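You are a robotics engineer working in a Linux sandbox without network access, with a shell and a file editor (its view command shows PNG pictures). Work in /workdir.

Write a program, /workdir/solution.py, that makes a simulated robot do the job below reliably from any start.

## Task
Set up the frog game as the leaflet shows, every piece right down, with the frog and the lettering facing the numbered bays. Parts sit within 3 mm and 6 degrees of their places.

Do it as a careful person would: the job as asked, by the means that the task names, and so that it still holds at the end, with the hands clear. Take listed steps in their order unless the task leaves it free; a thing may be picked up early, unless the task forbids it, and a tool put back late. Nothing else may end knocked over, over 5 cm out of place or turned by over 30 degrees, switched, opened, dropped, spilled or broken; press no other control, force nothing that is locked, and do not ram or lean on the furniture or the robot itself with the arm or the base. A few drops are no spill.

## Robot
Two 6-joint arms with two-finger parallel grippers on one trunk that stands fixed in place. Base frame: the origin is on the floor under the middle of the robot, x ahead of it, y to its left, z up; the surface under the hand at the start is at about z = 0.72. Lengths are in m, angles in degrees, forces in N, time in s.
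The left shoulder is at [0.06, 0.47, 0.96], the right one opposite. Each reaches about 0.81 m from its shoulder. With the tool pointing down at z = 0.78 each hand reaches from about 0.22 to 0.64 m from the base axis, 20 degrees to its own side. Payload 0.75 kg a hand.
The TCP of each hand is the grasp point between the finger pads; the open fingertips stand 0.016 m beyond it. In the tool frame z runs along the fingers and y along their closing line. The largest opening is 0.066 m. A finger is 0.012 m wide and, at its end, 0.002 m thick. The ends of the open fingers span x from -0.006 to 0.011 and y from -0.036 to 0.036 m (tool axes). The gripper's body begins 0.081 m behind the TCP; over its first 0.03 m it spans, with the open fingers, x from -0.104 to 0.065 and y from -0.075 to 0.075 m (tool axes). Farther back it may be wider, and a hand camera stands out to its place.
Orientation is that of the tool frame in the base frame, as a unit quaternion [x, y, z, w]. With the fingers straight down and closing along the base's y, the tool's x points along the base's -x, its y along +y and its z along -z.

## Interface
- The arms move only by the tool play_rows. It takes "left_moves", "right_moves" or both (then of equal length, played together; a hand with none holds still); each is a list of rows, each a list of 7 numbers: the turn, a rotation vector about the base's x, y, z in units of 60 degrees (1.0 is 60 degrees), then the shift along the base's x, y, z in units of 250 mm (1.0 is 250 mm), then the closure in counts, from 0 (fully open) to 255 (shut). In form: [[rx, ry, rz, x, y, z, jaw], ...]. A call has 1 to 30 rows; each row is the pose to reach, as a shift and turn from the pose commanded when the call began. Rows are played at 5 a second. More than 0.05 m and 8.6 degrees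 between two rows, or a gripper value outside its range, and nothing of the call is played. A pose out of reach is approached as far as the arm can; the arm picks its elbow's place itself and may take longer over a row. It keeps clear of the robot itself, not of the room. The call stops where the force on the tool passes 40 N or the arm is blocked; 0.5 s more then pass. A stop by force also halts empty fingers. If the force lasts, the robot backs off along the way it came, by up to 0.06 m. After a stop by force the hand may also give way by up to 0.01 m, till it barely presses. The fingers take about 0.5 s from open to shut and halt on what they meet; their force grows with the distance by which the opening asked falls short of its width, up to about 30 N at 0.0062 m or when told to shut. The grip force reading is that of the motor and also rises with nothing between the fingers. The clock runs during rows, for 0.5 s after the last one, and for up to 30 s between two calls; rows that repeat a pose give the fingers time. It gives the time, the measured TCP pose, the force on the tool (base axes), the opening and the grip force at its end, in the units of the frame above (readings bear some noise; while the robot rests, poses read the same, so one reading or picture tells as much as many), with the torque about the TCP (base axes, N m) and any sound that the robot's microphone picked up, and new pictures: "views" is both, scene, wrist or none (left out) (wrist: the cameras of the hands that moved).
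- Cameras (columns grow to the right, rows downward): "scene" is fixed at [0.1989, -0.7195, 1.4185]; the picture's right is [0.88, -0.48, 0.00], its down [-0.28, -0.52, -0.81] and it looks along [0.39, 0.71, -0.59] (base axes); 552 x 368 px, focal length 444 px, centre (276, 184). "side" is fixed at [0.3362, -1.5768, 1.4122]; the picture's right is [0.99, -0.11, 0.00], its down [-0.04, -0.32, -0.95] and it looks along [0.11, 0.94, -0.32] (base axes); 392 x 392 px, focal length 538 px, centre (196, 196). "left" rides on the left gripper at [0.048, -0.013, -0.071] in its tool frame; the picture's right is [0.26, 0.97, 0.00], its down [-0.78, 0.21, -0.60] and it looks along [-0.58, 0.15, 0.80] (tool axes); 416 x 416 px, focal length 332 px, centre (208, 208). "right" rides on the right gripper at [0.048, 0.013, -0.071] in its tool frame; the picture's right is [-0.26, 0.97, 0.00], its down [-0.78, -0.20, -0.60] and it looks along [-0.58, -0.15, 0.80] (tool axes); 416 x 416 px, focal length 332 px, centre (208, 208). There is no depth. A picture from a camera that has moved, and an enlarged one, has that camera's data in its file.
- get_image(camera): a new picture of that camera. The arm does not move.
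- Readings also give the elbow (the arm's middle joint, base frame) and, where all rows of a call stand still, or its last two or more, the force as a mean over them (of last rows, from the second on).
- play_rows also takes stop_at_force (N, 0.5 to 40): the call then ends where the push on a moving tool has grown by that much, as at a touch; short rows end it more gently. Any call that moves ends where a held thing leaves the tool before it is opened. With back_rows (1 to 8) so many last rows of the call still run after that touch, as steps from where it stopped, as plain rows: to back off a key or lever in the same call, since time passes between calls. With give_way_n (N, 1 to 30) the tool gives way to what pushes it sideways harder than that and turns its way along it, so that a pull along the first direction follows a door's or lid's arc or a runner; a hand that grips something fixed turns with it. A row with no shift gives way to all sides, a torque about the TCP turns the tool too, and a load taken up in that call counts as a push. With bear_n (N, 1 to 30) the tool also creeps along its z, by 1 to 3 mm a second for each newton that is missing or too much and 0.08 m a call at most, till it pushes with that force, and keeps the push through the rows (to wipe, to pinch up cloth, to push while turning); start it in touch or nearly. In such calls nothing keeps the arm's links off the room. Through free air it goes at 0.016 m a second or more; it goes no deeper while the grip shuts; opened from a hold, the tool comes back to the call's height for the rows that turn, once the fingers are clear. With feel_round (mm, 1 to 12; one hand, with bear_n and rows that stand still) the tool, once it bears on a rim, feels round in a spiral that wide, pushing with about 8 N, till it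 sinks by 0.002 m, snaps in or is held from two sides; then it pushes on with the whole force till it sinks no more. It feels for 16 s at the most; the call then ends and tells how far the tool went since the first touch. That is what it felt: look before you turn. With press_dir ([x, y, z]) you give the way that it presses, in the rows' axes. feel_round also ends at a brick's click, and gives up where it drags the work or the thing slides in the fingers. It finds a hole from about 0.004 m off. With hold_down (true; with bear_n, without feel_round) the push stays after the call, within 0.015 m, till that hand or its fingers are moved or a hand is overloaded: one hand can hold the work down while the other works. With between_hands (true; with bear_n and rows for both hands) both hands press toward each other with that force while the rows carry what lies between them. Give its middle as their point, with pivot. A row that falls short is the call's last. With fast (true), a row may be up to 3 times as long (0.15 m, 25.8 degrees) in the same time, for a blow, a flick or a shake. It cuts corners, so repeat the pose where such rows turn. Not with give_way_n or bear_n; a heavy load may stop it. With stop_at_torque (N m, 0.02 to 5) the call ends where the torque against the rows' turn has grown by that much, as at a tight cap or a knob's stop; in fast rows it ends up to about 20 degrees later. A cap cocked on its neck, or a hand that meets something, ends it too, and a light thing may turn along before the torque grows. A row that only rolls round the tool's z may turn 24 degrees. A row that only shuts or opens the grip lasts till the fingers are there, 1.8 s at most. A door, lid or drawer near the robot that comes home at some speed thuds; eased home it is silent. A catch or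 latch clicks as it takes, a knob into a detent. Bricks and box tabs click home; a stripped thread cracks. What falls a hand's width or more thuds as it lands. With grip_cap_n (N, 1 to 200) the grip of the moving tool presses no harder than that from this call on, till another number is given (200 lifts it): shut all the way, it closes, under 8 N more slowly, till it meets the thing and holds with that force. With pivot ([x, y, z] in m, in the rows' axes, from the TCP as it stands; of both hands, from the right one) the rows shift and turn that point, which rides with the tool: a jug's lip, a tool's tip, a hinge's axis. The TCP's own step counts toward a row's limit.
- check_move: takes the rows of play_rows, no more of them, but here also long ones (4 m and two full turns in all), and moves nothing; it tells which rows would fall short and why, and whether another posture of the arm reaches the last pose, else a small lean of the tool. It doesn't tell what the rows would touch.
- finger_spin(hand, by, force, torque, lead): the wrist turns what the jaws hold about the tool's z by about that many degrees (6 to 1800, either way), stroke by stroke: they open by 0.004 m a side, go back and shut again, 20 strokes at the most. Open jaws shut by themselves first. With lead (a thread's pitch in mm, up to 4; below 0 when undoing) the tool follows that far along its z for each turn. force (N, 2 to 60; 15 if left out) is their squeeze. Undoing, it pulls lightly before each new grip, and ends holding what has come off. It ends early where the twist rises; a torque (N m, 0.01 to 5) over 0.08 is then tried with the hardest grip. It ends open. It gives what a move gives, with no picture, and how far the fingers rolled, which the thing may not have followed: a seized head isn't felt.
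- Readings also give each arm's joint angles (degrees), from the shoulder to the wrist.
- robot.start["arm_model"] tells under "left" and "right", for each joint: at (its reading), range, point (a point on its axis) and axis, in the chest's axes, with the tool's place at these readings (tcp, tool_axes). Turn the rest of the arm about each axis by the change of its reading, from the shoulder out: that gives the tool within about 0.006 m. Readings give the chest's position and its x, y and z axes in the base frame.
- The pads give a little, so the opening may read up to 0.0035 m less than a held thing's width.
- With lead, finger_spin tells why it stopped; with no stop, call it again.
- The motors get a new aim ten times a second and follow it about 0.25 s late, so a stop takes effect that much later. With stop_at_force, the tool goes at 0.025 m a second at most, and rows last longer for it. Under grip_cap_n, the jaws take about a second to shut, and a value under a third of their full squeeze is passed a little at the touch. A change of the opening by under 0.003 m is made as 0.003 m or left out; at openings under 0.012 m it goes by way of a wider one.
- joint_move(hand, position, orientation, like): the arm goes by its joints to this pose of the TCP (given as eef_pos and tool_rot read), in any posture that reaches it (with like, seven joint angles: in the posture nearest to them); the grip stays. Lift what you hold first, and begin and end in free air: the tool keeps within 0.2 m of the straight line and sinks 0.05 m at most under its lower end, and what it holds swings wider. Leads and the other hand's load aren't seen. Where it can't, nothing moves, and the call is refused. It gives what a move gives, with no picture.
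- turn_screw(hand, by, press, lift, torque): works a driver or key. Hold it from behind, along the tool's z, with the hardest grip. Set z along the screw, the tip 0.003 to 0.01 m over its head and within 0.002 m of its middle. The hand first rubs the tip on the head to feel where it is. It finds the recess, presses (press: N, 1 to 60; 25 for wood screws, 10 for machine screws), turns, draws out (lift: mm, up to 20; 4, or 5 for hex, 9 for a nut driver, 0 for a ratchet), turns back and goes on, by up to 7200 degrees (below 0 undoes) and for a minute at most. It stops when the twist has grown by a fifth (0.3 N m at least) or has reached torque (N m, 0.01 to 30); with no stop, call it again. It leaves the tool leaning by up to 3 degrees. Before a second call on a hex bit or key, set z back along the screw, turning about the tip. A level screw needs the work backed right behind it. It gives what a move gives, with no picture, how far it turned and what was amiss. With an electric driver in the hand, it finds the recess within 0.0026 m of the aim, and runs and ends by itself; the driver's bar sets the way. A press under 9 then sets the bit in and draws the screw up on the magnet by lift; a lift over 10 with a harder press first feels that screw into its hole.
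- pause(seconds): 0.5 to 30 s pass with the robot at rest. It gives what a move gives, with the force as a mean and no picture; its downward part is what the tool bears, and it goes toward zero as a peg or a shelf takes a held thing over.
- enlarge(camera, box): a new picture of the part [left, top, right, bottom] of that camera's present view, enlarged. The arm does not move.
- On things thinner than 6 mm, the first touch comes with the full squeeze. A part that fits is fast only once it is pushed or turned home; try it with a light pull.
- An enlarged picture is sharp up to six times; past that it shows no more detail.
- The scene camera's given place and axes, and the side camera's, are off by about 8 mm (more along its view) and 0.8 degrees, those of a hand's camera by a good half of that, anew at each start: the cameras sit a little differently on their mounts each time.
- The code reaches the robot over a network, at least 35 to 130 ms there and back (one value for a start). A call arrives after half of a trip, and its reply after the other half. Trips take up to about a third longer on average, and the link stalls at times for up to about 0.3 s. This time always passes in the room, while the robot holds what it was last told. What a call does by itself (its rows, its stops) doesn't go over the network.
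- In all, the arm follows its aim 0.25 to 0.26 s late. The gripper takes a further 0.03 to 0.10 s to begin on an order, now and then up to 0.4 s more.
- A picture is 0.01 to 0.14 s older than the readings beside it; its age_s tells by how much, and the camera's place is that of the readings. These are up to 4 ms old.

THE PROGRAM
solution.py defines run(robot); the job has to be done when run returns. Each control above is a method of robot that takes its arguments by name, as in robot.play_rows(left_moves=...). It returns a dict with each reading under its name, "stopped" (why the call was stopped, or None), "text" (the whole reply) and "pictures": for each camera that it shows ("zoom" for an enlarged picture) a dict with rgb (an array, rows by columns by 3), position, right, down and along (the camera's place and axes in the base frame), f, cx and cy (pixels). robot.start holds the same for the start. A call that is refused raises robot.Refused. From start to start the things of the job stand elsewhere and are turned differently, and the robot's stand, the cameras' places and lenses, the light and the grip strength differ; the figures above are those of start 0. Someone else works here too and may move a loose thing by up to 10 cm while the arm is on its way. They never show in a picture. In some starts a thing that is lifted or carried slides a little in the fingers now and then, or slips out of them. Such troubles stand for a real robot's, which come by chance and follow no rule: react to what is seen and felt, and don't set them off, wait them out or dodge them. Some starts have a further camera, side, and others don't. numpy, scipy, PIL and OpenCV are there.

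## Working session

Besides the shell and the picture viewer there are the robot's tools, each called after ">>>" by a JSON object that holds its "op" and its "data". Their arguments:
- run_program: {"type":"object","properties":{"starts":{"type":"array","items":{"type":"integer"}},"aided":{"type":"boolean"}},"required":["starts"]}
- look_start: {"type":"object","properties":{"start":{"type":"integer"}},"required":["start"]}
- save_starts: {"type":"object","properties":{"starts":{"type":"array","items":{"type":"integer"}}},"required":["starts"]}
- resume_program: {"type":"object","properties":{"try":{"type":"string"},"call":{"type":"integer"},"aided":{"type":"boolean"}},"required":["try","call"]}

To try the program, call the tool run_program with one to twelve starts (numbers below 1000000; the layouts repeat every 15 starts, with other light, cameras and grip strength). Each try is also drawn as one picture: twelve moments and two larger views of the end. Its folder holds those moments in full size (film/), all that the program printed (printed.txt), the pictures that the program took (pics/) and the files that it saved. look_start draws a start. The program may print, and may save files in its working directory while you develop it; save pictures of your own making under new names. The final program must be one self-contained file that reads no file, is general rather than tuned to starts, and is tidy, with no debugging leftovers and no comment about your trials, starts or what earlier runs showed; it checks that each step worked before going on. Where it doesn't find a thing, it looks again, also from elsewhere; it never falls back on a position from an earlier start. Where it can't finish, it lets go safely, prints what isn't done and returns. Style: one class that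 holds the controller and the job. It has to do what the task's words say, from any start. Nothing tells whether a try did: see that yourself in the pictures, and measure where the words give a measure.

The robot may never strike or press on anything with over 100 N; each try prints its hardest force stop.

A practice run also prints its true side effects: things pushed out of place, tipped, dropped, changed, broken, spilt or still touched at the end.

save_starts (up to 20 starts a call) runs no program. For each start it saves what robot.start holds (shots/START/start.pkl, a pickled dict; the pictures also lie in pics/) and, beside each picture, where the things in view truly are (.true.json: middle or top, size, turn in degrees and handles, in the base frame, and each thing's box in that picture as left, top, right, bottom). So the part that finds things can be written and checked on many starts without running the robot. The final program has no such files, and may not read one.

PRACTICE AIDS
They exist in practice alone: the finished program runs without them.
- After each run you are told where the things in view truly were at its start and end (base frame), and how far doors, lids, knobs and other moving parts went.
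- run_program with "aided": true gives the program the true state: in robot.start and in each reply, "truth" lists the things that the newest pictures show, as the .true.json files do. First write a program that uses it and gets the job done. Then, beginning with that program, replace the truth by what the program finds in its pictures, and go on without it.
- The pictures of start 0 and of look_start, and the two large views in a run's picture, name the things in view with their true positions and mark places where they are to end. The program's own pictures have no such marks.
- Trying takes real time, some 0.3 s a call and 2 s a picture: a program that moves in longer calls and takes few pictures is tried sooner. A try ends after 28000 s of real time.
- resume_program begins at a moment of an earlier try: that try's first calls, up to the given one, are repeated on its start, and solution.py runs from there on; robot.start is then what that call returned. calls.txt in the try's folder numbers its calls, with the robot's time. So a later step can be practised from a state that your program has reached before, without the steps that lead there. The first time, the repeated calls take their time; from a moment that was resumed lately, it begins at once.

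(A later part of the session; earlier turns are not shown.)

```bash
cd /workdir && wc -l dev/src/*.py && cat dev/src/10_geom.py dev/src/20_models.py
```

```text
  234 dev/src/10_geom.py
  242 dev/src/20_models.py
   83 dev/src/25_paint.py
  154 dev/src/30_filter.py
  102 dev/src/40_track.py
  195 dev/src/45_look.py
  175 dev/src/50_plan.py
  185 dev/src/60_move.py
  164 dev/src/70_handle.py
   91 dev/src/80_job.py
 1625 total
"""Sets up the frog game with two soft arms, guided by their hand cameras.

One Kalman filter holds the arms' calibration and the pose of every thing. It is fed by
fitting the things' outlines to pictures; while one hand works, the other one watches.
Lengths are in millimetres and angles in degrees, but a twist is (radians, millimetres).
"""
from itertools import product
from types import SimpleNamespace as Record

import cv2
import numpy as np
from numpy.linalg import norm
from scipy.spatial import ConvexHull
from scipy.spatial.transform import Rotation

# Raised where a step does not go as planned; the job then looks again and starts it anew.
Setback = RuntimeError


# ---------------------------------------------------------------------------- poses

def shift(x=0.0, y=0.0, z=0.0):
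    pose = np.eye(4)
    pose[:3, 3] = x, y, z
    return pose


def turn(axis, angle):
    i, j = {'x': (1, 2), 'y': (2, 0), 'z': (0, 1)}[axis]
    pose = np.eye(4)
    pose[i, i] = pose[j, j] = np.cos(np.radians(angle))
    pose[j, i] = np.sin(np.radians(angle))
    pose[i, j] = -pose[j, i]
    return pose


def upright(x, y, z, yaw=0.0):
    return shift(x, y, z) @ turn('z', yaw)


def yaw_of(pose):
    return np.degrees(np.arctan2(pose[1, 0], pose[0, 0]))


def wrap(angle):
    return (angle + 180) % 360 - 180


def inv(pose):
    back = np.eye(4)
    back[:3, :3] = pose[:3, :3].T
    back[:3, 3] = -pose[:3, 3] @ pose[:3, :3]
    return back


def apply(pose, points):
    return np.asarray(points) @ pose[:3, :3].T + pose[:3, 3]


def unit(vectors):
    return vectors / (norm(vectors, axis=-1, keepdims=True) + 1e-12)


def exp(twist):
    pose = shift(*twist[3:])
    pose[:3, :3] = Rotation.from_rotvec(twist[:3]).as_matrix()
    return pose


def log(pose):
    return np.r_[Rotation.from_matrix(pose[:3, :3]).as_rotvec(), pose[:3, 3]]


def adjoint(pose):
    """Takes a twist in the pose's own frame to the frame in which the pose is given."""
    matrix = np.zeros((6, 6))
    matrix[:3, :3] = matrix[3:, 3:] = pose[:3, :3]
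    matrix[3:, :3] = np.cross(pose[:3, 3], pose[:3, :3].T).T
    return matrix


def spread(degrees, millimetres):
    """The covariance of a twist with these standard deviations."""
    return np.diag(np.r_[np.radians(degrees) * np.ones(3), np.ones(3) * millimetres] ** 2)


def eased(count):
    """Shares of a way, up to 1, that begin and end gently."""
    steps = np.minimum(np.minimum(np.arange(count) + 1, count - np.arange(count)), 4)
    return steps.cumsum() / steps.sum()


def circle(count):
    angles = np.arange(count) * 2 * np.pi / count
    return np.c_[np.cos(angles), np.sin(angles), np.zeros(count)]


# --------------------------------------------------------------------------- solids

def convex(points, paint, frame=np.eye(4)):
    """The convex hull of points given in a frame, whose axes also align its bounding box."""
    points = np.asarray(points, float)
    low, high = points.min(0), points.max(0)
    hull = ConvexHull(apply(frame, points))
    normals = hull.equations[:, :3]
    edges = [(*np.delete(hull.simplices[a], k), a, b)
             for a, others in enumerate(hull.neighbors) for k, b in enumerate(others)
             if a < b and normals[a] @ normals[b] < 0.99999]
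    return Record(paint=paint, frame=frame @ shift(*(low + high) / 2), half=(high - low) / 2,
                  hull=hull, edges=np.array(edges), round=False,
                  planes=np.unique(hull.equations.round(6), axis=0))


def box(xs, ys, zs, paint, frame=np.eye(4)):
    return convex(list(product(xs, ys, zs)), paint, frame)


def plate(corners, thickness, paint):
    return convex([(x, y * thickness, z) for x, z in corners for y in (-0.5, 0.5)], paint)


def rod(rings, paint, frame):
    """A turned solid along the frame's z, from (radius, z) pairs."""
    return convex(np.vstack([circle(16) * r + [0, 0, z] for r, z in rings]), paint, frame)


def egg(centre, radii, pitch, paint):
    rings = [circle(12) * np.cos(a) + [0, 0, np.sin(a)] for a in np.radians(range(-88, 89, 22))]
    solid = convex(np.vstack(rings) * radii, paint, shift(*centre) @ turn('x', pitch))
    solid.round = True
    return solid


def shape(solids, holes=(), step=8.0):
    """A rigid thing: solids, holes in its plane z = 0, and points all over its skin."""
    points = []
    for solid in solids:
        for a, b, c in solid.hull.points[solid.hull.simplices]:
            n = int(max(norm(a - b), norm(b - c), norm(c - a)) / step) + 1
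            i, j = np.triu_indices(n + 1)
            points.append(a + np.outer(i / n, b - a) + np.outer(1 - j / n, c - a))
    points = np.vstack([solid.hull.points for solid in solids] + points)
    low, high = points.min(0), points.max(0)
    keep = np.unique(np.floor(points / step), axis=0, return_index=True)[1]
    return Record(solids=solids, holes=holes, skin=points[keep], paint=solids[0].paint,
                  centre=(low + high) / 2, half=(high - low) / 2)


def box_distance(points, half):
    """Signed distance from a box about the origin."""
    beyond = np.abs(points) - half
    return norm(np.maximum(beyond, 0), axis=-1) + np.minimum(beyond.max(-1), 0)


def hit(solid, eyes, rays):
    """How far each ray runs before it enters the solid."""
    if solid.round:
        start = apply(inv(solid.frame), eyes) / solid.half
        way = rays @ solid.frame[:3, :3] / solid.half
        a, b = (way * way).sum(1), (way * start).sum(1)
        root = b * b - a * ((start * start).sum(1) - 1)
        return np.where((root > 0) & (b < 0), (-b - np.sqrt(np.abs(root))) / a, np.inf)
    slope = rays @ solid.planes[:, :3].T + 1e-12
    reach = -(eyes @ solid.planes[:, :3].T + solid.planes[:, 3]) / slope
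    enter = np.where(slope < 0, reach, -np.inf).max(1)
    leave = np.where(slope > 0, reach, np.inf).min(1)
    return np.where((enter < leave) & (enter > 0), enter, np.inf)


def cast(scene, eyes, targets):
    """Distance, owner and paint of what the rays towards the targets meet first."""
    eyes = np.broadcast_to(eyes, targets.shape)
    rays = unit(targets - eyes)
    depth = np.full(len(rays), np.inf)
    owner, paint = np.full((2, len(rays)), '', object)

    def passing(start, way, centre, radius):
        offset = centre - start
        along = np.maximum((offset * way).sum(1), 0)
        return np.flatnonzero((offset * offset).sum(1) - along ** 2 < radius ** 2)

    for name, pose, form in scene:
        near = passing(eyes, rays, apply(pose, form.centre), norm(form.half))
        start, way = apply(inv(pose), eyes[near]), rays[near] @ pose[:3, :3]
        for solid in form.solids if len(near) else ():
            some = passing(start, way, solid.frame[:3, 3], norm(solid.half))
            if len(some):
                reach = hit(solid, start[some], way[some])
                first = reach < depth[near[some]]
                index = near[some[first]]
                depth[index], owner[index], paint[index] = reach[first], name, solid.paint
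    return depth, owner, paint


def silhouette(solid, eye, step):
    """Points along a solid's outline as seen from the eye, and the outward normals there."""
    if solid.round:
        seen_from = apply(inv(solid.frame), eye) / solid.half
        across = np.linalg.svd(seen_from[None])[2][[1, 2, 0]]
        far = seen_from @ seen_from
        ring = circle(int(2 * np.pi * solid.half.mean() / step) + 3) @ across
        ring = ring * np.sqrt(abs(1 - 1 / far)) + seen_from / far
        return (apply(solid.frame, ring * solid.half),
                unit(ring / solid.half) @ solid.frame[:3, :3].T)
    facing = solid.hull.equations @ np.r_[eye, 1] > 0
    edges = solid.edges[facing[solid.edges[:, 2]] != facing[solid.edges[:, 3]]]
    start, end = solid.hull.points[edges[:, 0]], solid.hull.points[edges[:, 1]]
    lengths = norm(end - start, axis=1)
    marks = np.arange(step / 2, lengths.sum() - 1e-6, step)
    index = np.searchsorted(lengths.cumsum(), marks)
    way = unit(end - start)[index]
    points = end[index] - way * (lengths.cumsum()[index] - marks)[:, None]
    normals = unit(np.cross(way, points - eye))
    outward = np.sign((normals * (points - solid.hull.points.mean(0))).sum(1))
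    return points, normals * outward[:, None]


def rim(hole, eye, step):
    """The same for the dark inside of a chamfered hole, round or square."""
    if len(hole) == 3:
        flat = circle(max(8, int(2 * np.pi * hole[2] / step)))
        points = flat * hole[2]
    else:
        flat = np.repeat(circle(4), 5, axis=0)
        along = np.tile(np.linspace(-0.65, 0.65, 5), 4)[:, None]
        points = (flat + flat[:, [1, 0, 2]] * along) * [*hole[2:], 0]
    points = points + [*hole[:2], 0]
    view = eye - points
    chamfer_hidden = (view * flat).sum(1) > view[:, 2]
    points = points + CHAMFER * np.where(chamfer_hidden[:, None], flat, [0, 0, -1])
    normals = unit(np.cross(np.cross([0, 0, 1], flat), view))
    return points, normals * np.sign((normals * flat).sum(1))[:, None]


# ------------------------------------------------------------------------- the game
# A part's origin is the middle of the face it rests on when seated; a base's origin is
# the middle of its top. The case's bays, the frog and the lettering face their own -y.

TABLE = 720.0
PEG = 15.0
CHAMFER = 1.2
BOTH = (-1, 1)


def peg(x, width, thickness, paint):
    return box((x - width / 2, x + width / 2), (-thickness / 2, thickness / 2), (-PEG, 0), paint)


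def frog_shape():
    solids = [egg((0, 4, 29), (20.9, 32.8, 19.6), -38, 'frog'),
              egg((0, -19, 58.7), (21.9, 23, 8.1), -42.6, 'frog'),
              egg((0, -24, 39.7), (22, 22, 6.1), -4, 'frog'),
              egg((0, -18.7, 48.7), (18, 15, 10.7), -22, 'red'),
              convex(np.vstack([circle(32) * [28, 34.1, 0] + [0, 0, z] for z in (0, 4.6)]), 'frog'),
              peg(0, 32, 24, 'vague')]
    for side in BOTH:
        solids += [egg((19.5 * side, 12.8, 15.9), (8.3, 19.1, 12.6), -20, 'frog'),
                   egg((12 * side, -11.8, 63.8), (6.3, 6.3, 6.3), 0, 'frog'),
                   egg((14.8 * side, -13.9, 66.9), (3.6, 3.6, 3.6), 0, 'vague'),
                   egg((16 * side, -19, 15), (4.5, 4.5, 15), -15, 'vague')]
    return shape(solids, step=6)


def post_shape():
    horn = np.array([(3.6, 30.5), (11, 30.5), (11, 45), (7, 45), (3.6, 40)])
    return shape([box((-11, 11), (-4, 4), (0, 30.5), 'black'), peg(0, 14, 8, 'black')]
                 + [plate(horn * [side, 1], 8, 'black') for side in BOTH], step=4)


def wheel_shape():
    along_x = turn('y', 90)
    return shape([box((-23, 23), (-20, 20), (-1.1, 1.1), 'red', turn('x', 45 * side))
                  for side in BOTH]
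                 + [rod([(5, -26), (6.3, -24), (6.3, 24), (5, 26)], 'red', along_x),
                    rod([(3, -41), (3, 41)], 'vague', along_x)], step=4)


def hoop_shape():
    solids = [rod([(3, -4.6), (3, 4.6)], 'brass', shift(z=31) @ turn('y', -angle) @ shift(21.6))
              for angle in np.arange(11.25, 180, 22.5)]
    for side in BOTH:
        solids += [rod([(3, -PEG), (3, 31)], 'brass', shift(22 * side)),
                   rod([(6, 0), (6, 2.5), (3.5, 4)], 'brass', shift(22 * side))]
    return shape(solids, step=4)


def side_shape():
    corners = [(-83.75, 0), (83.75, 0), (83.75, 85), (38.75, 85), (-83.75, 40)]
    return shape([plate(corners, 9, 'red')] + [peg(45 * side, 24, 9, 'vague') for side in BOTH])


def back_shape():
    heights = (120, 119.4, 118, 115.3, 111, 104.5, 90.5)
    top = [(129.4 * side * i / 6, z) for i, z in enumerate(heights) for side in BOTH]
    return shape([plate([(-129.4, 0), (129.4, 0)] + top, 9, 'green'),
                  box((-110, 110), (-4.7, -4), (57.7, 62.3), 'yellow')]
                 + [peg(70 * side, 28, 9, 'vague') for side in BOTH])


def case_shape():
    pairs = [(70, 103, 14.4, 4.9), (125, 58.7, 4.9, 12.4), (125, -31.3, 4.9, 12.4),
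             (72, 45, 17), (80, -25, 17), (102, -62, 3.4), (58, -62, 3.4), (31, -70, 4.4, 7.4)]
    holes = [(0, -70, 18), (0, 40, 16.4, 12.4)]
    holes += [(hole[0] * side, *hole[1:]) for hole in pairs for side in BOTH]
    return shape([box((-140, 140), (-120, 120), (-18, 0), 'wood'),
                  box((-140, 140), (-120, 120), (-62, -18), 'green')], holes, 15)


SHAPES = {'case': case_shape(), 'frog': frog_shape(), 'post': post_shape(),
          'wheel': wheel_shape(), 'hoop': hoop_shape(), 'back': back_shape(),
          'side': side_shape(),
          'block': shape([box((-95, 95), (-70, 70), (-23, 0), 'wood')], step=15),
          'rack': shape([box((-100, 100), (-75, 75), (-23, 0), 'wood')], step=15)}

# How high the origin of a thing is when it stands on the table.
STANDING = {'case': 62, 'block': 23, 'rack': 23, 'frog': PEG, 'wheel': 15}

# The parts' places in the case, in the leaflet's order.
SEATS = {'frog': shift(0, 40),
         'post 1': upright(-31, -70, 0, 90), 'post 2': upright(31, -70, 0, 90),
         'wheel': shift(0, -70, 33.5),
         'hoop 1': shift(-80, -62), 'hoop 2': shift(80, -62),
         'back board': shift(0, 103),
         'side board 1': upright(-125, 13.7, 0, 90), 'side board 2': upright(125, 13.7, 0, 90)}

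# The sockets in which the parts come.
PACKED = {'post 1': ('block', upright(-70, 35, 0, 90)), 'post 2': ('block', upright(-20, 35, 0, 90)),
          'hoop 1': ('block', shift(-45, -45)), 'hoop 2': ('block', shift(45, -45)),
          'back board': ('rack', shift(0, 55)),
          'side board 1': ('rack', shift(0, -55)), 'side board 2': ('rack', shift())}


# The play of a part in its socket.
SEATED = {'frog': spread((0.2, 0.2, 1), 0.3), 'post': spread((1.2, 0.4, 1.5), 0.3),
          'wheel': spread((20, 0.3, 0.6), 0.5), 'hoop': spread((0.8, 0.2, 0.5), 0.3),
          'back': spread((0.8, 0.1, 0.2), 0.3), 'side': spread((0.8, 0.1, 0.3), 0.3)}

# Parts of the table to look at in turn.
SURVEY = [(450, -20), (520, -280), (520, 330), (680, -250), (330, -150), (450, 40), (660, 50),
          (500, -450), (330, 300), (700, 330)]


def kind(name):
    return name.split()[0]


# ------------------------------------------------------------------------ the robot

SHOULDER = {'left': np.array([60.0, 470, 960]), 'right': np.array([60.0, -470, 960])}
MIRROR = {'left': np.array([-1, 1, 1, -1, 1, -1]), 'right': np.ones(6)}
OTHER = {'left': 'right', 'right': 'left'}
UPPER_ARM, FOREARM, HAND, ELBOW_SET = 305.9, 300.0, 200.0, 11.24
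LOWEST = np.array([-25, -75, 38, -150, 15, -166])
HIGHEST = np.array([125, 64, 160, 150, 117, 166])
REST = np.array([5.0, -45, 125, 0, 90, 0])
# The share of a row that one degree of each joint takes at the most.
PACE = np.array([0.33, 0.33, 0.22, 0.14, 0.14, 0.14])
OPEN = 66.0
TIP = 16.0
SPARE = 16.0
STANDOFF = 45.0
LIFT = 45.0
PUSH_GAP = 16.0
AWKWARD = 7.5

FINGER = shape([convex([(x * half, y, z) for half, ys, z in
                        ((6, (0, 2.5), TIP), (28, (5, 27), -54), (28, (5, 27), -81))
                        for x in BOTH for y in ys], 'black')], step=6)
PALM = shape([box((-25, 25), (-75, 75), (-112, -81), 'black'),
              box((-60, 35), (-36, 36), (-215, -112), 'black'),
              box((-104, -55), (-25, 25), (-155, -102), 'black'),
              box((42, 66), (-26, 26), (-112, -69), 'black')], step=14)
LIMB = shape([box((-32, 32), (-38, 38), (0, FOREARM), 'black')], step=35)
ROOM = [('table', shift(500, 0, TABLE - 50), (900, 900, 50)),
        ('stand', shift(-40, 0, 780), (200, 640, 62)),
        ('leaflet', shift(900, 20, 860), (170, 150, 140)),
        ('wall', shift(500, 760, 1000), (900, 100, 900)),
        ('wall', shift(500, -800, 1000), (900, 100, 900))]


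def links(hand, joints):
    """The frames of the six joints, and last that of the tool, seen from the shoulder."""
    a = joints * MIRROR[hand]
    elbow = turn('y', ELBOW_SET) @ shift(z=UPPER_ARM) @ turn('y', a[2] - ELBOW_SET)
    frames = [turn('z', a[0])]
    for step in (turn('y', a[1]), elbow, shift(z=FOREARM) @ turn('z', a[3]),
                 turn('y', a[4]), turn('z', a[5]), shift(z=HAND)):
        frames.append(frames[-1] @ step)
    return frames


def solve(hand, tool, leeway):
    """The joints for a tool pose seen from the shoulder, or None beyond easy reach."""
    wrist = tool[:3, 3] - HAND * tool[:3, 2]
    far = norm(wrist)
    if not 100 < far < UPPER_ARM + FOREARM:
        return None
    swing = np.degrees(np.arctan2(wrist[1], wrist[0]))
    inner = np.arccos((UPPER_ARM ** 2 + far ** 2 - FOREARM ** 2) / (2 * UPPER_ARM * far))
    lean = np.degrees(np.arccos(wrist[2] / far) - inner)
    bend = np.degrees(np.arccos((far ** 2 - UPPER_ARM ** 2 - FOREARM ** 2)
                                / (2 * UPPER_ARM * FOREARM)))
    rest = (turn('z', swing) @ turn('y', lean + bend)).T @ tool
    twists = np.degrees([np.arctan2(rest[1, 2], rest[0, 2]), np.arccos(np.clip(rest[2, 2], -1, 1)),
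                         np.arctan2(rest[2, 1], -rest[2, 0])])
    joints = np.array([swing, lean - ELBOW_SET, bend + ELBOW_SET, *twists]) * MIRROR[hand]
    return joints if np.maximum(LOWEST - joints, joints - HIGHEST).max() < leeway else None


def grasp(pad, yaw, lean, width, cost=0.0, depth=7.0, frame=np.eye(4), rough=False):
    """Tool poses in a thing's frame, with the fingertips this deep beyond the pad point.

    A rough grasp only serves to shift a thing about on the table."""
    tool = frame @ upright(*pad, yaw) @ turn('y', 180 - lean) @ shift(z=depth - TIP)
    return [Record(tool=tool @ turn('z', roll), width=width, cost=cost + (lean / 25) ** 2, rough=rough,
                   opening=min(OPEN, width + SPARE) if width else 0) for roll in (0, 180)]


def head_grasp(yaw, lean):
    """A grasp across the frog's head, from any side."""
    tool = grasp((0, -20, 65), yaw, lean, 0, depth=12)[0].tool
    skin = apply(inv(tool), SHAPES['frog'].skin)
    between = skin[(skin[:, 2] < TIP) & (np.abs(skin[:, 0]) < 6 + 0.3 * (TIP - skin[:, 2])), 1]
    pad = apply(tool, [0, (between.min() + between.max()) / 2, TIP - 12])
    return grasp(pad, yaw, lean, np.ptp(between), 3, 12, rough=True)


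def grasp_table():
    table = {kind(name): [] for name in SEATS}
    for lean in range(-70, 71, 10):
        sine, cosine = np.sin(np.radians(lean)), np.cos(np.radians(lean))
        table['frog'] += grasp((0, 1, 31), 90, lean, 41, depth=3 + abs(lean) / 15)
        table['post'] += grasp((0, 0, 26), 0, lean, 8) + grasp((0, 0, 33), 90, lean, 22, 1.5)
        table['hoop'] += (grasp((-22 * sine, 0, 31 + 22 * cosine), 0, lean, 6, 0, 10)
                          + grasp((0, 0, 25), 90, lean, 50, 1))
        for yaw in (0, 30, 60, 120, 150):
            table['frog'] += head_grasp(yaw, lean)
        for roll in range(0, 360, 90):
            table['wheel'] += grasp((0, 0, 13), 0, lean, 30, 0, 11, turn('x', roll))
            if abs(lean) < 40:
                table['wheel'] += grasp((0, 0, 16), 0, lean, 2.3, 4, 6, turn('x', roll + 45))
        for x, z in ((0, 108), (-50 * np.sign(lean), 104)):
            table['back'] += grasp((x, 0, z), 0, lean, 9, abs(x) / 15, 14)
        for x, z in ((5, 60), (50, 70) if lean < 0 else (-40, 44)):
            table['side'] += grasp((x, 0, z), 0, lean, 9, abs(x) / 20, 14)
    return {name: [grip for grip in grips if box_distance(
        apply(grip.tool, PALM.skin) - SHAPES[name].centre, SHAPES[name].half).min() > 3]
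        for name, grips in table.items()}


def handle_table():
    """For each thing, places at which it slides a base along: pinched, or pushed when shut."""
    leans = range(-30, 31, 15)
    webs = [(0, -102, 0, 35)] + [web for side in BOTH for web in (
        (117 * side, -25, 90, 46), (113 * side, 45, 90, 54), (76 * side, 10, 6.5 * side, 43))]
    sites = {'case': [((x, y, -3), yaw, leans, width, 0, 10) for x, y, yaw, width in webs],
             'side': [((x, 0, 25), 0, range(-45, 46, 15), 9, 0, 7) for x in (-55, 0, 55)],
             'post': [((0, 0, 16), yaw, range(-60, 61, 15), width, 1, 7) for yaw, width in ((0, 8), (90, 22))],
             'rack': [], 'block': []}
    for name, yaw, along in product(('case', 'rack', 'block'), (0, 90, 180, 270), (-0.8, -0.4, 0, 0.4, 0.8)):
        half = SHAPES[name].half
        pad = apply(turn('z', yaw), [-1, along, 0]) * half - [0, 0, 0.8 * half[2]]
        sites[name].append((pad, yaw, (25, 35, 45, 55), 0, 0, -PUSH_GAP))
    return {name: [Record(pad=np.array(pad), grips=[grip for lean in leans for grip in grasp(pad, yaw, lean, *rest)],
                          inward=None if rest[0] else turn('z', yaw)[:3, 0])
                   for pad, yaw, leans, *rest in places] for name, places in sites.items()}


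GRASPS = grasp_table()
HANDLES = handle_table()
# Turns of a part that make no difference in its seat.
TWINS = {name: [turn('z', yaw) @ turn('x', roll)
                for yaw in ((0, 180) if name in ('post', 'hoop', 'wheel') else (0,))
                for roll in (range(0, 360, 15) if name == 'wheel' else (0,))] for name in GRASPS}
```

```bash
cd /workdir && cat dev/src/25_paint.py dev/src/30_filter.py dev/src/40_track.py
```

```text
# ------------------------------------------------------------------------- pictures

# Paints that a picture does not tell apart from the one named.
ALIKE = {'black': ('black', 'green'), 'green': ('green', 'black', 'frog'),
         'frog': ('frog', 'green'), 'red': ('red',), 'brass': ('brass', 'yellow'),
         'yellow': ('yellow', 'brass', 'wood'), 'wood': ('wood', 'brass', 'yellow')}


def ramp(values, low, high):
    return np.clip((values - low) / (high - low), 0, 1)


def paint_maps(rgb):
    """For each paint, how much every pixel looks like it, from 0 to 1."""
    logs = np.log(cv2.GaussianBlur(rgb, (0, 0), 0.6) + 12)
    red, green, blue = logs.transpose(2, 0, 1)
    light = logs.max(2)
    warm = ramp(red - green, -0.15, -0.03) * ramp(red - green, 0.95, 0.7)
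    return {'red': ramp(red - green, 0.35, 0.85) * ramp(green - blue, 0.7, 0.35),
            'frog': ramp(green - red, -0.05, 0.25) * ramp(green - blue, 0.1, 0.5),
            'green': np.maximum(ramp(green - red, 0, 0.35) * ramp(green - blue, 0.9, 0.5),
                                0.6 * ramp(light, 4.4, 3.6)),
            'black': ramp(light, 5.2, 3.9) * ramp(np.abs(red - green), 0.9, 0.45),
            'brass': ramp(green - blue, 0.3, 1.1) * ramp(red - green, -0.2, -0.03),
            'yellow': ramp(green - blue, 0.15, 0.5) * warm,
            'wood': ramp((green - blue) * (1 + ramp(light, 5.48, 5.58)), 0.08, 0.38)
            * warm * ramp(light, 3.6, 4.4),
            'hole': ramp(light, 5.45, 4.2)}


def view_of(picture):
    rgb = picture['rgb'].astype(np.float32)
    return Record(rgb=cv2.GaussianBlur(rgb, (0, 0), 0.7), paints=paint_maps(rgb), blurred={},
                  f=picture['f'], centre=np.array([picture['cx'], picture['cy']]) - 0.5,
                  size=np.array(rgb.shape[1::-1]))


def project(view, points):
    return points[..., :2] / np.maximum(points[..., 2:], 1) * view.f + view.centre


def sample(image, pixels):
    return cv2.remap(image, pixels.astype(np.float32), None, cv2.INTER_LINEAR,
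                     borderMode=cv2.BORDER_REPLICATE)


def contrast(view, outline, poses, blur):
    """For each pose before the camera, how well the paints end at the outline."""
    rotations = poses[:, :3, :3].transpose(0, 2, 1)
    points = outline.points @ rotations + poses[:, None, :3, 3]
    aside = outline.normals @ rotations * (points[..., 2:] * (1.2 * blur + 0.5) / view.f)
    inner, outer = project(view, points - aside), project(view, points + aside)
    shown = ((inner > 0) & (inner < view.size)).all(2)
    total = np.zeros(len(poses))
    for paint in set(outline.paints):
        if (paint, blur) not in view.blurred:
            view.blurred[paint, blur] = cv2.GaussianBlur(view.paints[paint], (0, 0), blur)
        image, mine = view.blurred[paint, blur], outline.paints == paint
        steps = sample(image, inner[:, mine]) - sample(image, outer[:, mine])
        total += (np.clip(steps, -0.1, 0.4) * shown[:, mine]).sum(1)
    return total / len(outline.paints)


def find_edges(view, pixels, normals, paints, reach):
    """How far along each normal its paint ends, in pixels; NaN where it does not."""
    steps = np.arange(-np.ceil(reach) - 3, np.ceil(reach) + 3.1, 0.5)
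    lines = pixels[:, None] + normals[:, None] * steps[:, None]
    colours = sample(view.rgb, lines)
    painted = np.zeros(lines.shape[:2])
    for paint in set(paints):
        painted[paints == paint] = sample(view.paints[paint], lines[paints == paint])
    slope = norm(colours[:, 6:-4] - colours[:, 4:-6], axis=2)
    before, peak, after = slope[:, :-2], slope[:, 1:-1], slope[:, 2:]
    drop = painted[:, 1:-11] - painted[:, 11:-1]
    steps = steps[6:-6]
    merit = ((peak >= before) & (peak > after) & (peak > 5) & (drop > 0.2)) * (
        np.minimum(drop, 0.6) * peak ** 0.3 * np.exp(-0.7 * (steps / reach) ** 2))
    best = np.arange(len(merit)), merit.argmax(1)
    curve = np.minimum(before[best] - 2 * peak[best] + after[best], -1e-6)
    found = steps[best[1]] + 0.25 * (before[best] - after[best]) / curve
    return np.where(merit[best] > 0, found, np.nan)


class FrogGame:
    """The controller and the job."""

    def __init__(self, robot):
        self.robot = robot
        self.random = np.random.default_rng(0)
        self.cov = np.zeros((0, 0))
        self.frames = {}
        self.arms = {}
        for hand in OTHER:
            self.add_arm(hand, robot.start)
        self.things = ['case', 'block', 'rack', *SEATS]
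        self.known = set()
        self.homes = {}
        for name in self.things:
            self.add_frame(name, None, np.eye(4), spread(0, 0))

    # ------------------------------------------------------------------- the filter

    def add_state(self, cov):
        slot = slice(len(self.cov), len(self.cov) + 6)
        self.cov = np.pad(self.cov, (0, 6))
        self.cov[slot, slot] = cov
        return slot

    def add_frame(self, name, parent, local, cov):
        self.frames[name] = Record(parent=parent, local=local, slot=self.add_state(cov))

    def add_arm(self, hand, start):
        read = np.delete(start[hand + '_joint angles'], 2)
        slot = self.add_state(np.diag([1.2, 0.8, 0.8, 2.5, 2.5, 2.5]) ** 2)
        self.arms[hand] = Record(read=read, offsets=np.zeros(6), slot=slot, command=read,
                                 heading=np.ones(6), learnt=np.zeros((2, 6)), in_step=False,
                                 gap=OPEN, jaw=0, grip=None, engaged=False, force=np.zeros(3))
        picture = start['pictures'][hand]
        camera = shift(*np.array(picture['position']) * 1000 - SHOULDER[hand])
        axes = np.c_[picture['right'], picture['down'], picture['along']]
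        camera[:3, :3] = Rotation.from_matrix(axes).as_matrix()
        self.arms[hand].lens = view_of(picture)
        self.add_frame(hand + ' base', None, shift(*SHOULDER[hand]), spread(0.45, 3))
        self.add_frame(hand, hand + ' base', np.eye(4), spread(0.12, 0.5))
        self.add_frame(hand + ' camera', hand, inv(links(hand, read)[-1]) @ camera, spread(0.4, 3.5))

    def pose(self, name):
        if name is None:
            return np.eye(4)
        frame = self.frames[name]
        if name in self.arms:
            return self.tool_at(name, self.joints(name))
        return self.pose(frame.parent) @ frame.local

    def joints(self, hand):
        return self.arms[hand].read + self.arms[hand].offsets

    def tool_at(self, hand, joints):
        return self.pose(hand + ' base') @ links(hand, joints)[-1] @ self.frames[hand].local

    def joints_for(self, hand, tool, leeway=0):
        return solve(hand, inv(self.pose(hand + ' base')) @ tool @ inv(self.frames[hand].local), leeway)

    def joint_twists(self, hand, joints):
        """The twist in the base frame that one degree of each joint makes."""
        base = self.pose(hand + ' base')
        twists = [adjoint(base @ frame)[:, axis]
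                  for frame, axis in zip(links(hand, joints), (2, 1, 1, 2, 1, 2))]
        return np.transpose(twists) * np.radians(MIRROR[hand])

    def sensitivity(self, name):
        """How a frame moves, as a twist in the base frame, with the filter's state."""
        matrix = np.zeros((6, len(self.cov)))
        while name is not None:
            matrix[:, self.frames[name].slot] = adjoint(self.pose(name))
            if name in self.arms:
                matrix[:, self.arms[name].slot] = self.joint_twists(name, self.joints(name))
            name = self.frames[name].parent
        return matrix

    def relative(self, name, other):
        """The same, in the frame's own axes and as seen from another frame."""
        return adjoint(inv(self.pose(name))) @ (self.sensitivity(name) - self.sensitivity(other))

    def correct(self, matrix, information, pull):
        """The Kalman update for a measurement of matrix @ state, in information form."""
        cross = self.cov @ matrix.T
        gain = cross @ np.linalg.inv(np.eye(6) + information @ matrix @ cross)
        change = gain @ pull
        self.cov = self.cov - gain @ information @ cross.T
        # A large correction is only as good as its linearisation.
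        self.cov = (self.cov + self.cov.T) / 2 + np.diag((0.06 * change) ** 2)
        for frame in self.frames.values():
            frame.local = frame.local @ exp(change[frame.slot])
        for arm in self.arms.values():
            arm.offsets = arm.offsets + change[arm.slot]

    def loosen(self, name, cov):
        slot = self.frames[name].slot
        self.cov[slot, slot] += cov

    def assume(self, name, parent, local, cov):
        """Forgets where a thing was and takes it to be at this pose in the parent."""
        frame = self.frames[name]
        frame.parent, frame.local = parent, local
        self.cov[frame.slot] = self.cov[:, frame.slot] = 0
        self.loosen(name, cov)
        self.known.add(name)

    def attach(self, name, parent):
        """Lets a thing ride with another frame from now on."""
        frame = self.frames[name]
        step = np.eye(len(self.cov))
        step[frame.slot] = self.relative(name, parent)
        self.cov = step @ self.cov @ step.T
        frame.local, frame.parent = inv(self.pose(parent)) @ self.pose(name), parent

    def take_readings(self, reply):
        for hand, arm in self.arms.items():
            read = np.delete(reply[hand + '_joint angles'], 2)
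            moved = norm(read - arm.read)
            arm.read, arm.gap = read, reply[hand + '_finger_gap'] * 1000
            arm.force = np.array(reply[hand + '_ft_force'])
            if moved:
                # What the calibration does not explain fades as the posture changes.
                frame, kept = self.frames[hand], 0.9 * np.exp(-moved / 20)
                frame.local = exp(log(frame.local) * kept)
                self.cov[frame.slot] *= kept
                self.cov[:, frame.slot] *= kept
                self.loosen(hand, spread(0.12, 0.5) * (1 - kept ** 2))
        return reply

    def family(self, name):
        """A thing and all that rides on it."""
        riders = [other for other in self.things
                  if other in self.known and self.frames[other].parent == name]
        return [name] + [member for rider in riders for member in self.family(rider)]

    def root(self, name):
        """The free-standing or held thing on which this one rides."""
        parent = self.frames[name].parent
        return self.root(parent) if parent in self.things else name

    def arm_parts(self, hand, joints, gap):
        frames = [self.pose(hand + ' base') @ frame for frame in links(hand, joints)]
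        parts = [(frames[1] @ turn('y', ELBOW_SET), LIMB), (frames[2], LIMB), (frames[-1], PALM)]
        parts += [(frames[-1] @ turn('z', side) @ shift(y=gap / 2), FINGER) for side in (0, 180)]
        return [(hand, pose, form) for pose, form in parts]

    def scene(self, without=()):
        """Name, pose and shape of all that is known to be there, the arms included."""
        scene = [(name, self.pose(name), SHAPES[kind(name)])
                 for name in self.things if name in self.known]
        for hand, arm in self.arms.items():
            scene += self.arm_parts(hand, self.joints(hand), arm.gap)
        return [item for item in scene if item[0] not in without]

    # ----------------------------------------------------------------------- seeing

    def outline(self, view, camera, pose, members, scene, count=260):
        """The visible outline of things that ride on one pose, in that pose's frame."""
        eye = camera[:3, 3]
        pixel = norm(pose[:3, 3] - eye) / view.f
        placed = [(name, pose @ local, SHAPES[kind(name)]) for name, local in members]
        pieces = []
        for name, place, form in placed:
            seen_from = apply(inv(place), eye)
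            step = max(2.5 * pixel, norm(form.half) / 22)
            for solid in form.solids:
                if solid.paint in ALIKE and (name != 'case' or solid.paint == 'wood'):
                    pieces.append((name, place, solid.paint, *silhouette(solid, seen_from, step)))
            for hole in form.holes if seen_from[2] > 20 else ():
                pieces.append((name, place, 'hole', *rim(hole, seen_from, 4)))
        points = np.vstack([apply(place, spots) for _, place, _, spots, _ in pieces])
        normals = np.vstack([ways @ place[:3, :3].T for _, place, _, _, ways in pieces])
        sizes = [len(piece[3]) for piece in pieces]
        owners = np.repeat([piece[0] for piece in pieces], sizes)
        paints = np.repeat([piece[2] for piece in pieces], sizes)
        seen = apply(inv(camera), points)
        pixels = project(view, seen)
        keep = np.flatnonzero(((pixels > 4) & (pixels < view.size - 4)).all(1) & (seen[:, 2] > 30))

        scene = scene + placed
        distance = norm(points[keep] - eye, axis=1)
        aside = normals[keep] * np.maximum(2.5 * distance / view.f, 0.9)[:, None]
        _, inner_owner, inner_paint = cast(scene, eye, points[keep] - 0.5 * unit(aside))
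        depth, outer_owner, outer_paint = cast(scene, eye, points[keep] + aside)
        clear = (inner_paint == paints[keep]) & (depth > distance - 1.5 * norm(aside, axis=1))
        for paint, alike in ALIKE.items():
            clear &= (paints[keep] != paint) | ~np.isin(outer_paint, alike + ('vague',))
        clear = np.where(paints[keep] == 'hole', outer_owner == owners[keep], clear)
        share = np.isin(inner_owner, [name for name, _ in members]).sum() / len(points)
        keep = keep[clear & (inner_owner == owners[keep])]
        keep = keep[np.linspace(0, len(keep) - 1, min(count, len(keep))).astype(int)]
        return Record(points=apply(inv(pose), points[keep]), paints=paints[keep],
                      normals=normals[keep] @ pose[:3, :3], share=share)

    @staticmethod
    def edge_rows(view, outline, seen):
        """The outline's pixels and normals, and how a twist moves it along those normals."""
        points = apply(seen, outline.points)
        pixels = project(view, points)
        across = outline.normals @ seen[:2, :3].T
        scale = view.f / np.maximum(points[:, 2], 1) / norm(across, axis=1)
        rows = np.c_[np.cross(outline.points, outline.normals), outline.normals] * scale[:, None]
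        return pixels, unit(across), rows

    def search(self, view, outline, seen, cov):
        """The twist, likely under this covariance, at which the outline fits best."""
        values, vectors = np.linalg.eigh(cov)
        root = vectors * np.sqrt(np.maximum(values, 0))
        effect = self.edge_rows(view, outline, seen)[2] @ root
        _, sizes, axes = np.linalg.svd(effect / np.sqrt(len(effect)), full_matrices=False)
        root = root @ axes.T
        widest = project(view, apply(seen, outline.points)).std(0).max() / 3
        blurs = [blur for blur in (16, 8, 4, 2, 1) if blur <= max(1, min(sizes[0] / 2, widest))]
        guesses = np.vstack([np.zeros(6), self.random.normal(size=(900, 6)) * 1.2])
        for blur in np.repeat(blurs, 2):
            twists = guesses @ root.T
            poses = np.tile(np.eye(4), (len(twists), 1, 1))
            poses[:, :3, :3] = Rotation.from_rotvec(twists[:, :3]).as_matrix()
            poses[:, :3, 3] = twists[:, 3:]
            merit = contrast(view, outline, seen @ poses, blur)
            best = guesses[np.argsort(-merit * np.exp(-0.006 * (guesses ** 2).sum(1)))[:20]]
            steps = self.random.normal(size=(12, 20, 6)) * np.minimum(0.35 * blur / (sizes + 1e-9), 0.4)
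            guesses = np.vstack([best, *(best + steps)])
        return root @ best[0], merit.max()

    def align(self, view, camera, pose, members, cov):
        """Fits an outline to a picture, from a pose that is uncertain by this covariance."""
        scene = self.scene([name for name, _ in members])
        fit = Record(twist=np.zeros(6), score=0.0, count=0, matched=0, share=0)
        seen = inv(camera) @ pose
        outline = self.outline(view, camera, pose, members, scene, 130)
        if len(outline.points) < 12:
            return fit
        fit.count = len(outline.points)
        twist, _ = self.search(view, outline, seen, cov)
        blunt = max(0.5, 0.2 * view.f / norm(seen[:3, 3]))
        for reach in (9, 6, 4.5, 3.5, 3):
            if reach in (9, 3.5):
                outline = self.outline(view, camera, pose @ exp(twist), members, scene)
                if len(outline.points) < 12:
                    return fit
            pixels, normals, rows = self.edge_rows(view, outline, seen @ exp(twist))
            offsets = find_edges(view, pixels, normals, outline.paints, reach * blunt + 1)
            found = ~np.isnan(offsets)
            rows = rows[found]
            aims = offsets[found] + rows @ twist
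            noise = blunt * np.where(outline.paints[found] == 'wood', 2, 1)
            for _ in range(4):
                weights = 1 / (noise ** 2 + (3 * (aims - rows @ twist) / reach) ** 2)
                fit.information, fit.pull = rows.T * weights @ rows, rows.T * weights @ aims
                twist = cov @ np.linalg.solve(np.eye(6) + fit.information @ cov, fit.pull)
        fit.twist, fit.count, fit.share = twist, len(found), outline.share
        fit.matched = np.exp(-((aims - rows @ twist) / (3 * noise)) ** 2).sum()
        fit.score = fit.matched / fit.count
        return fit
```

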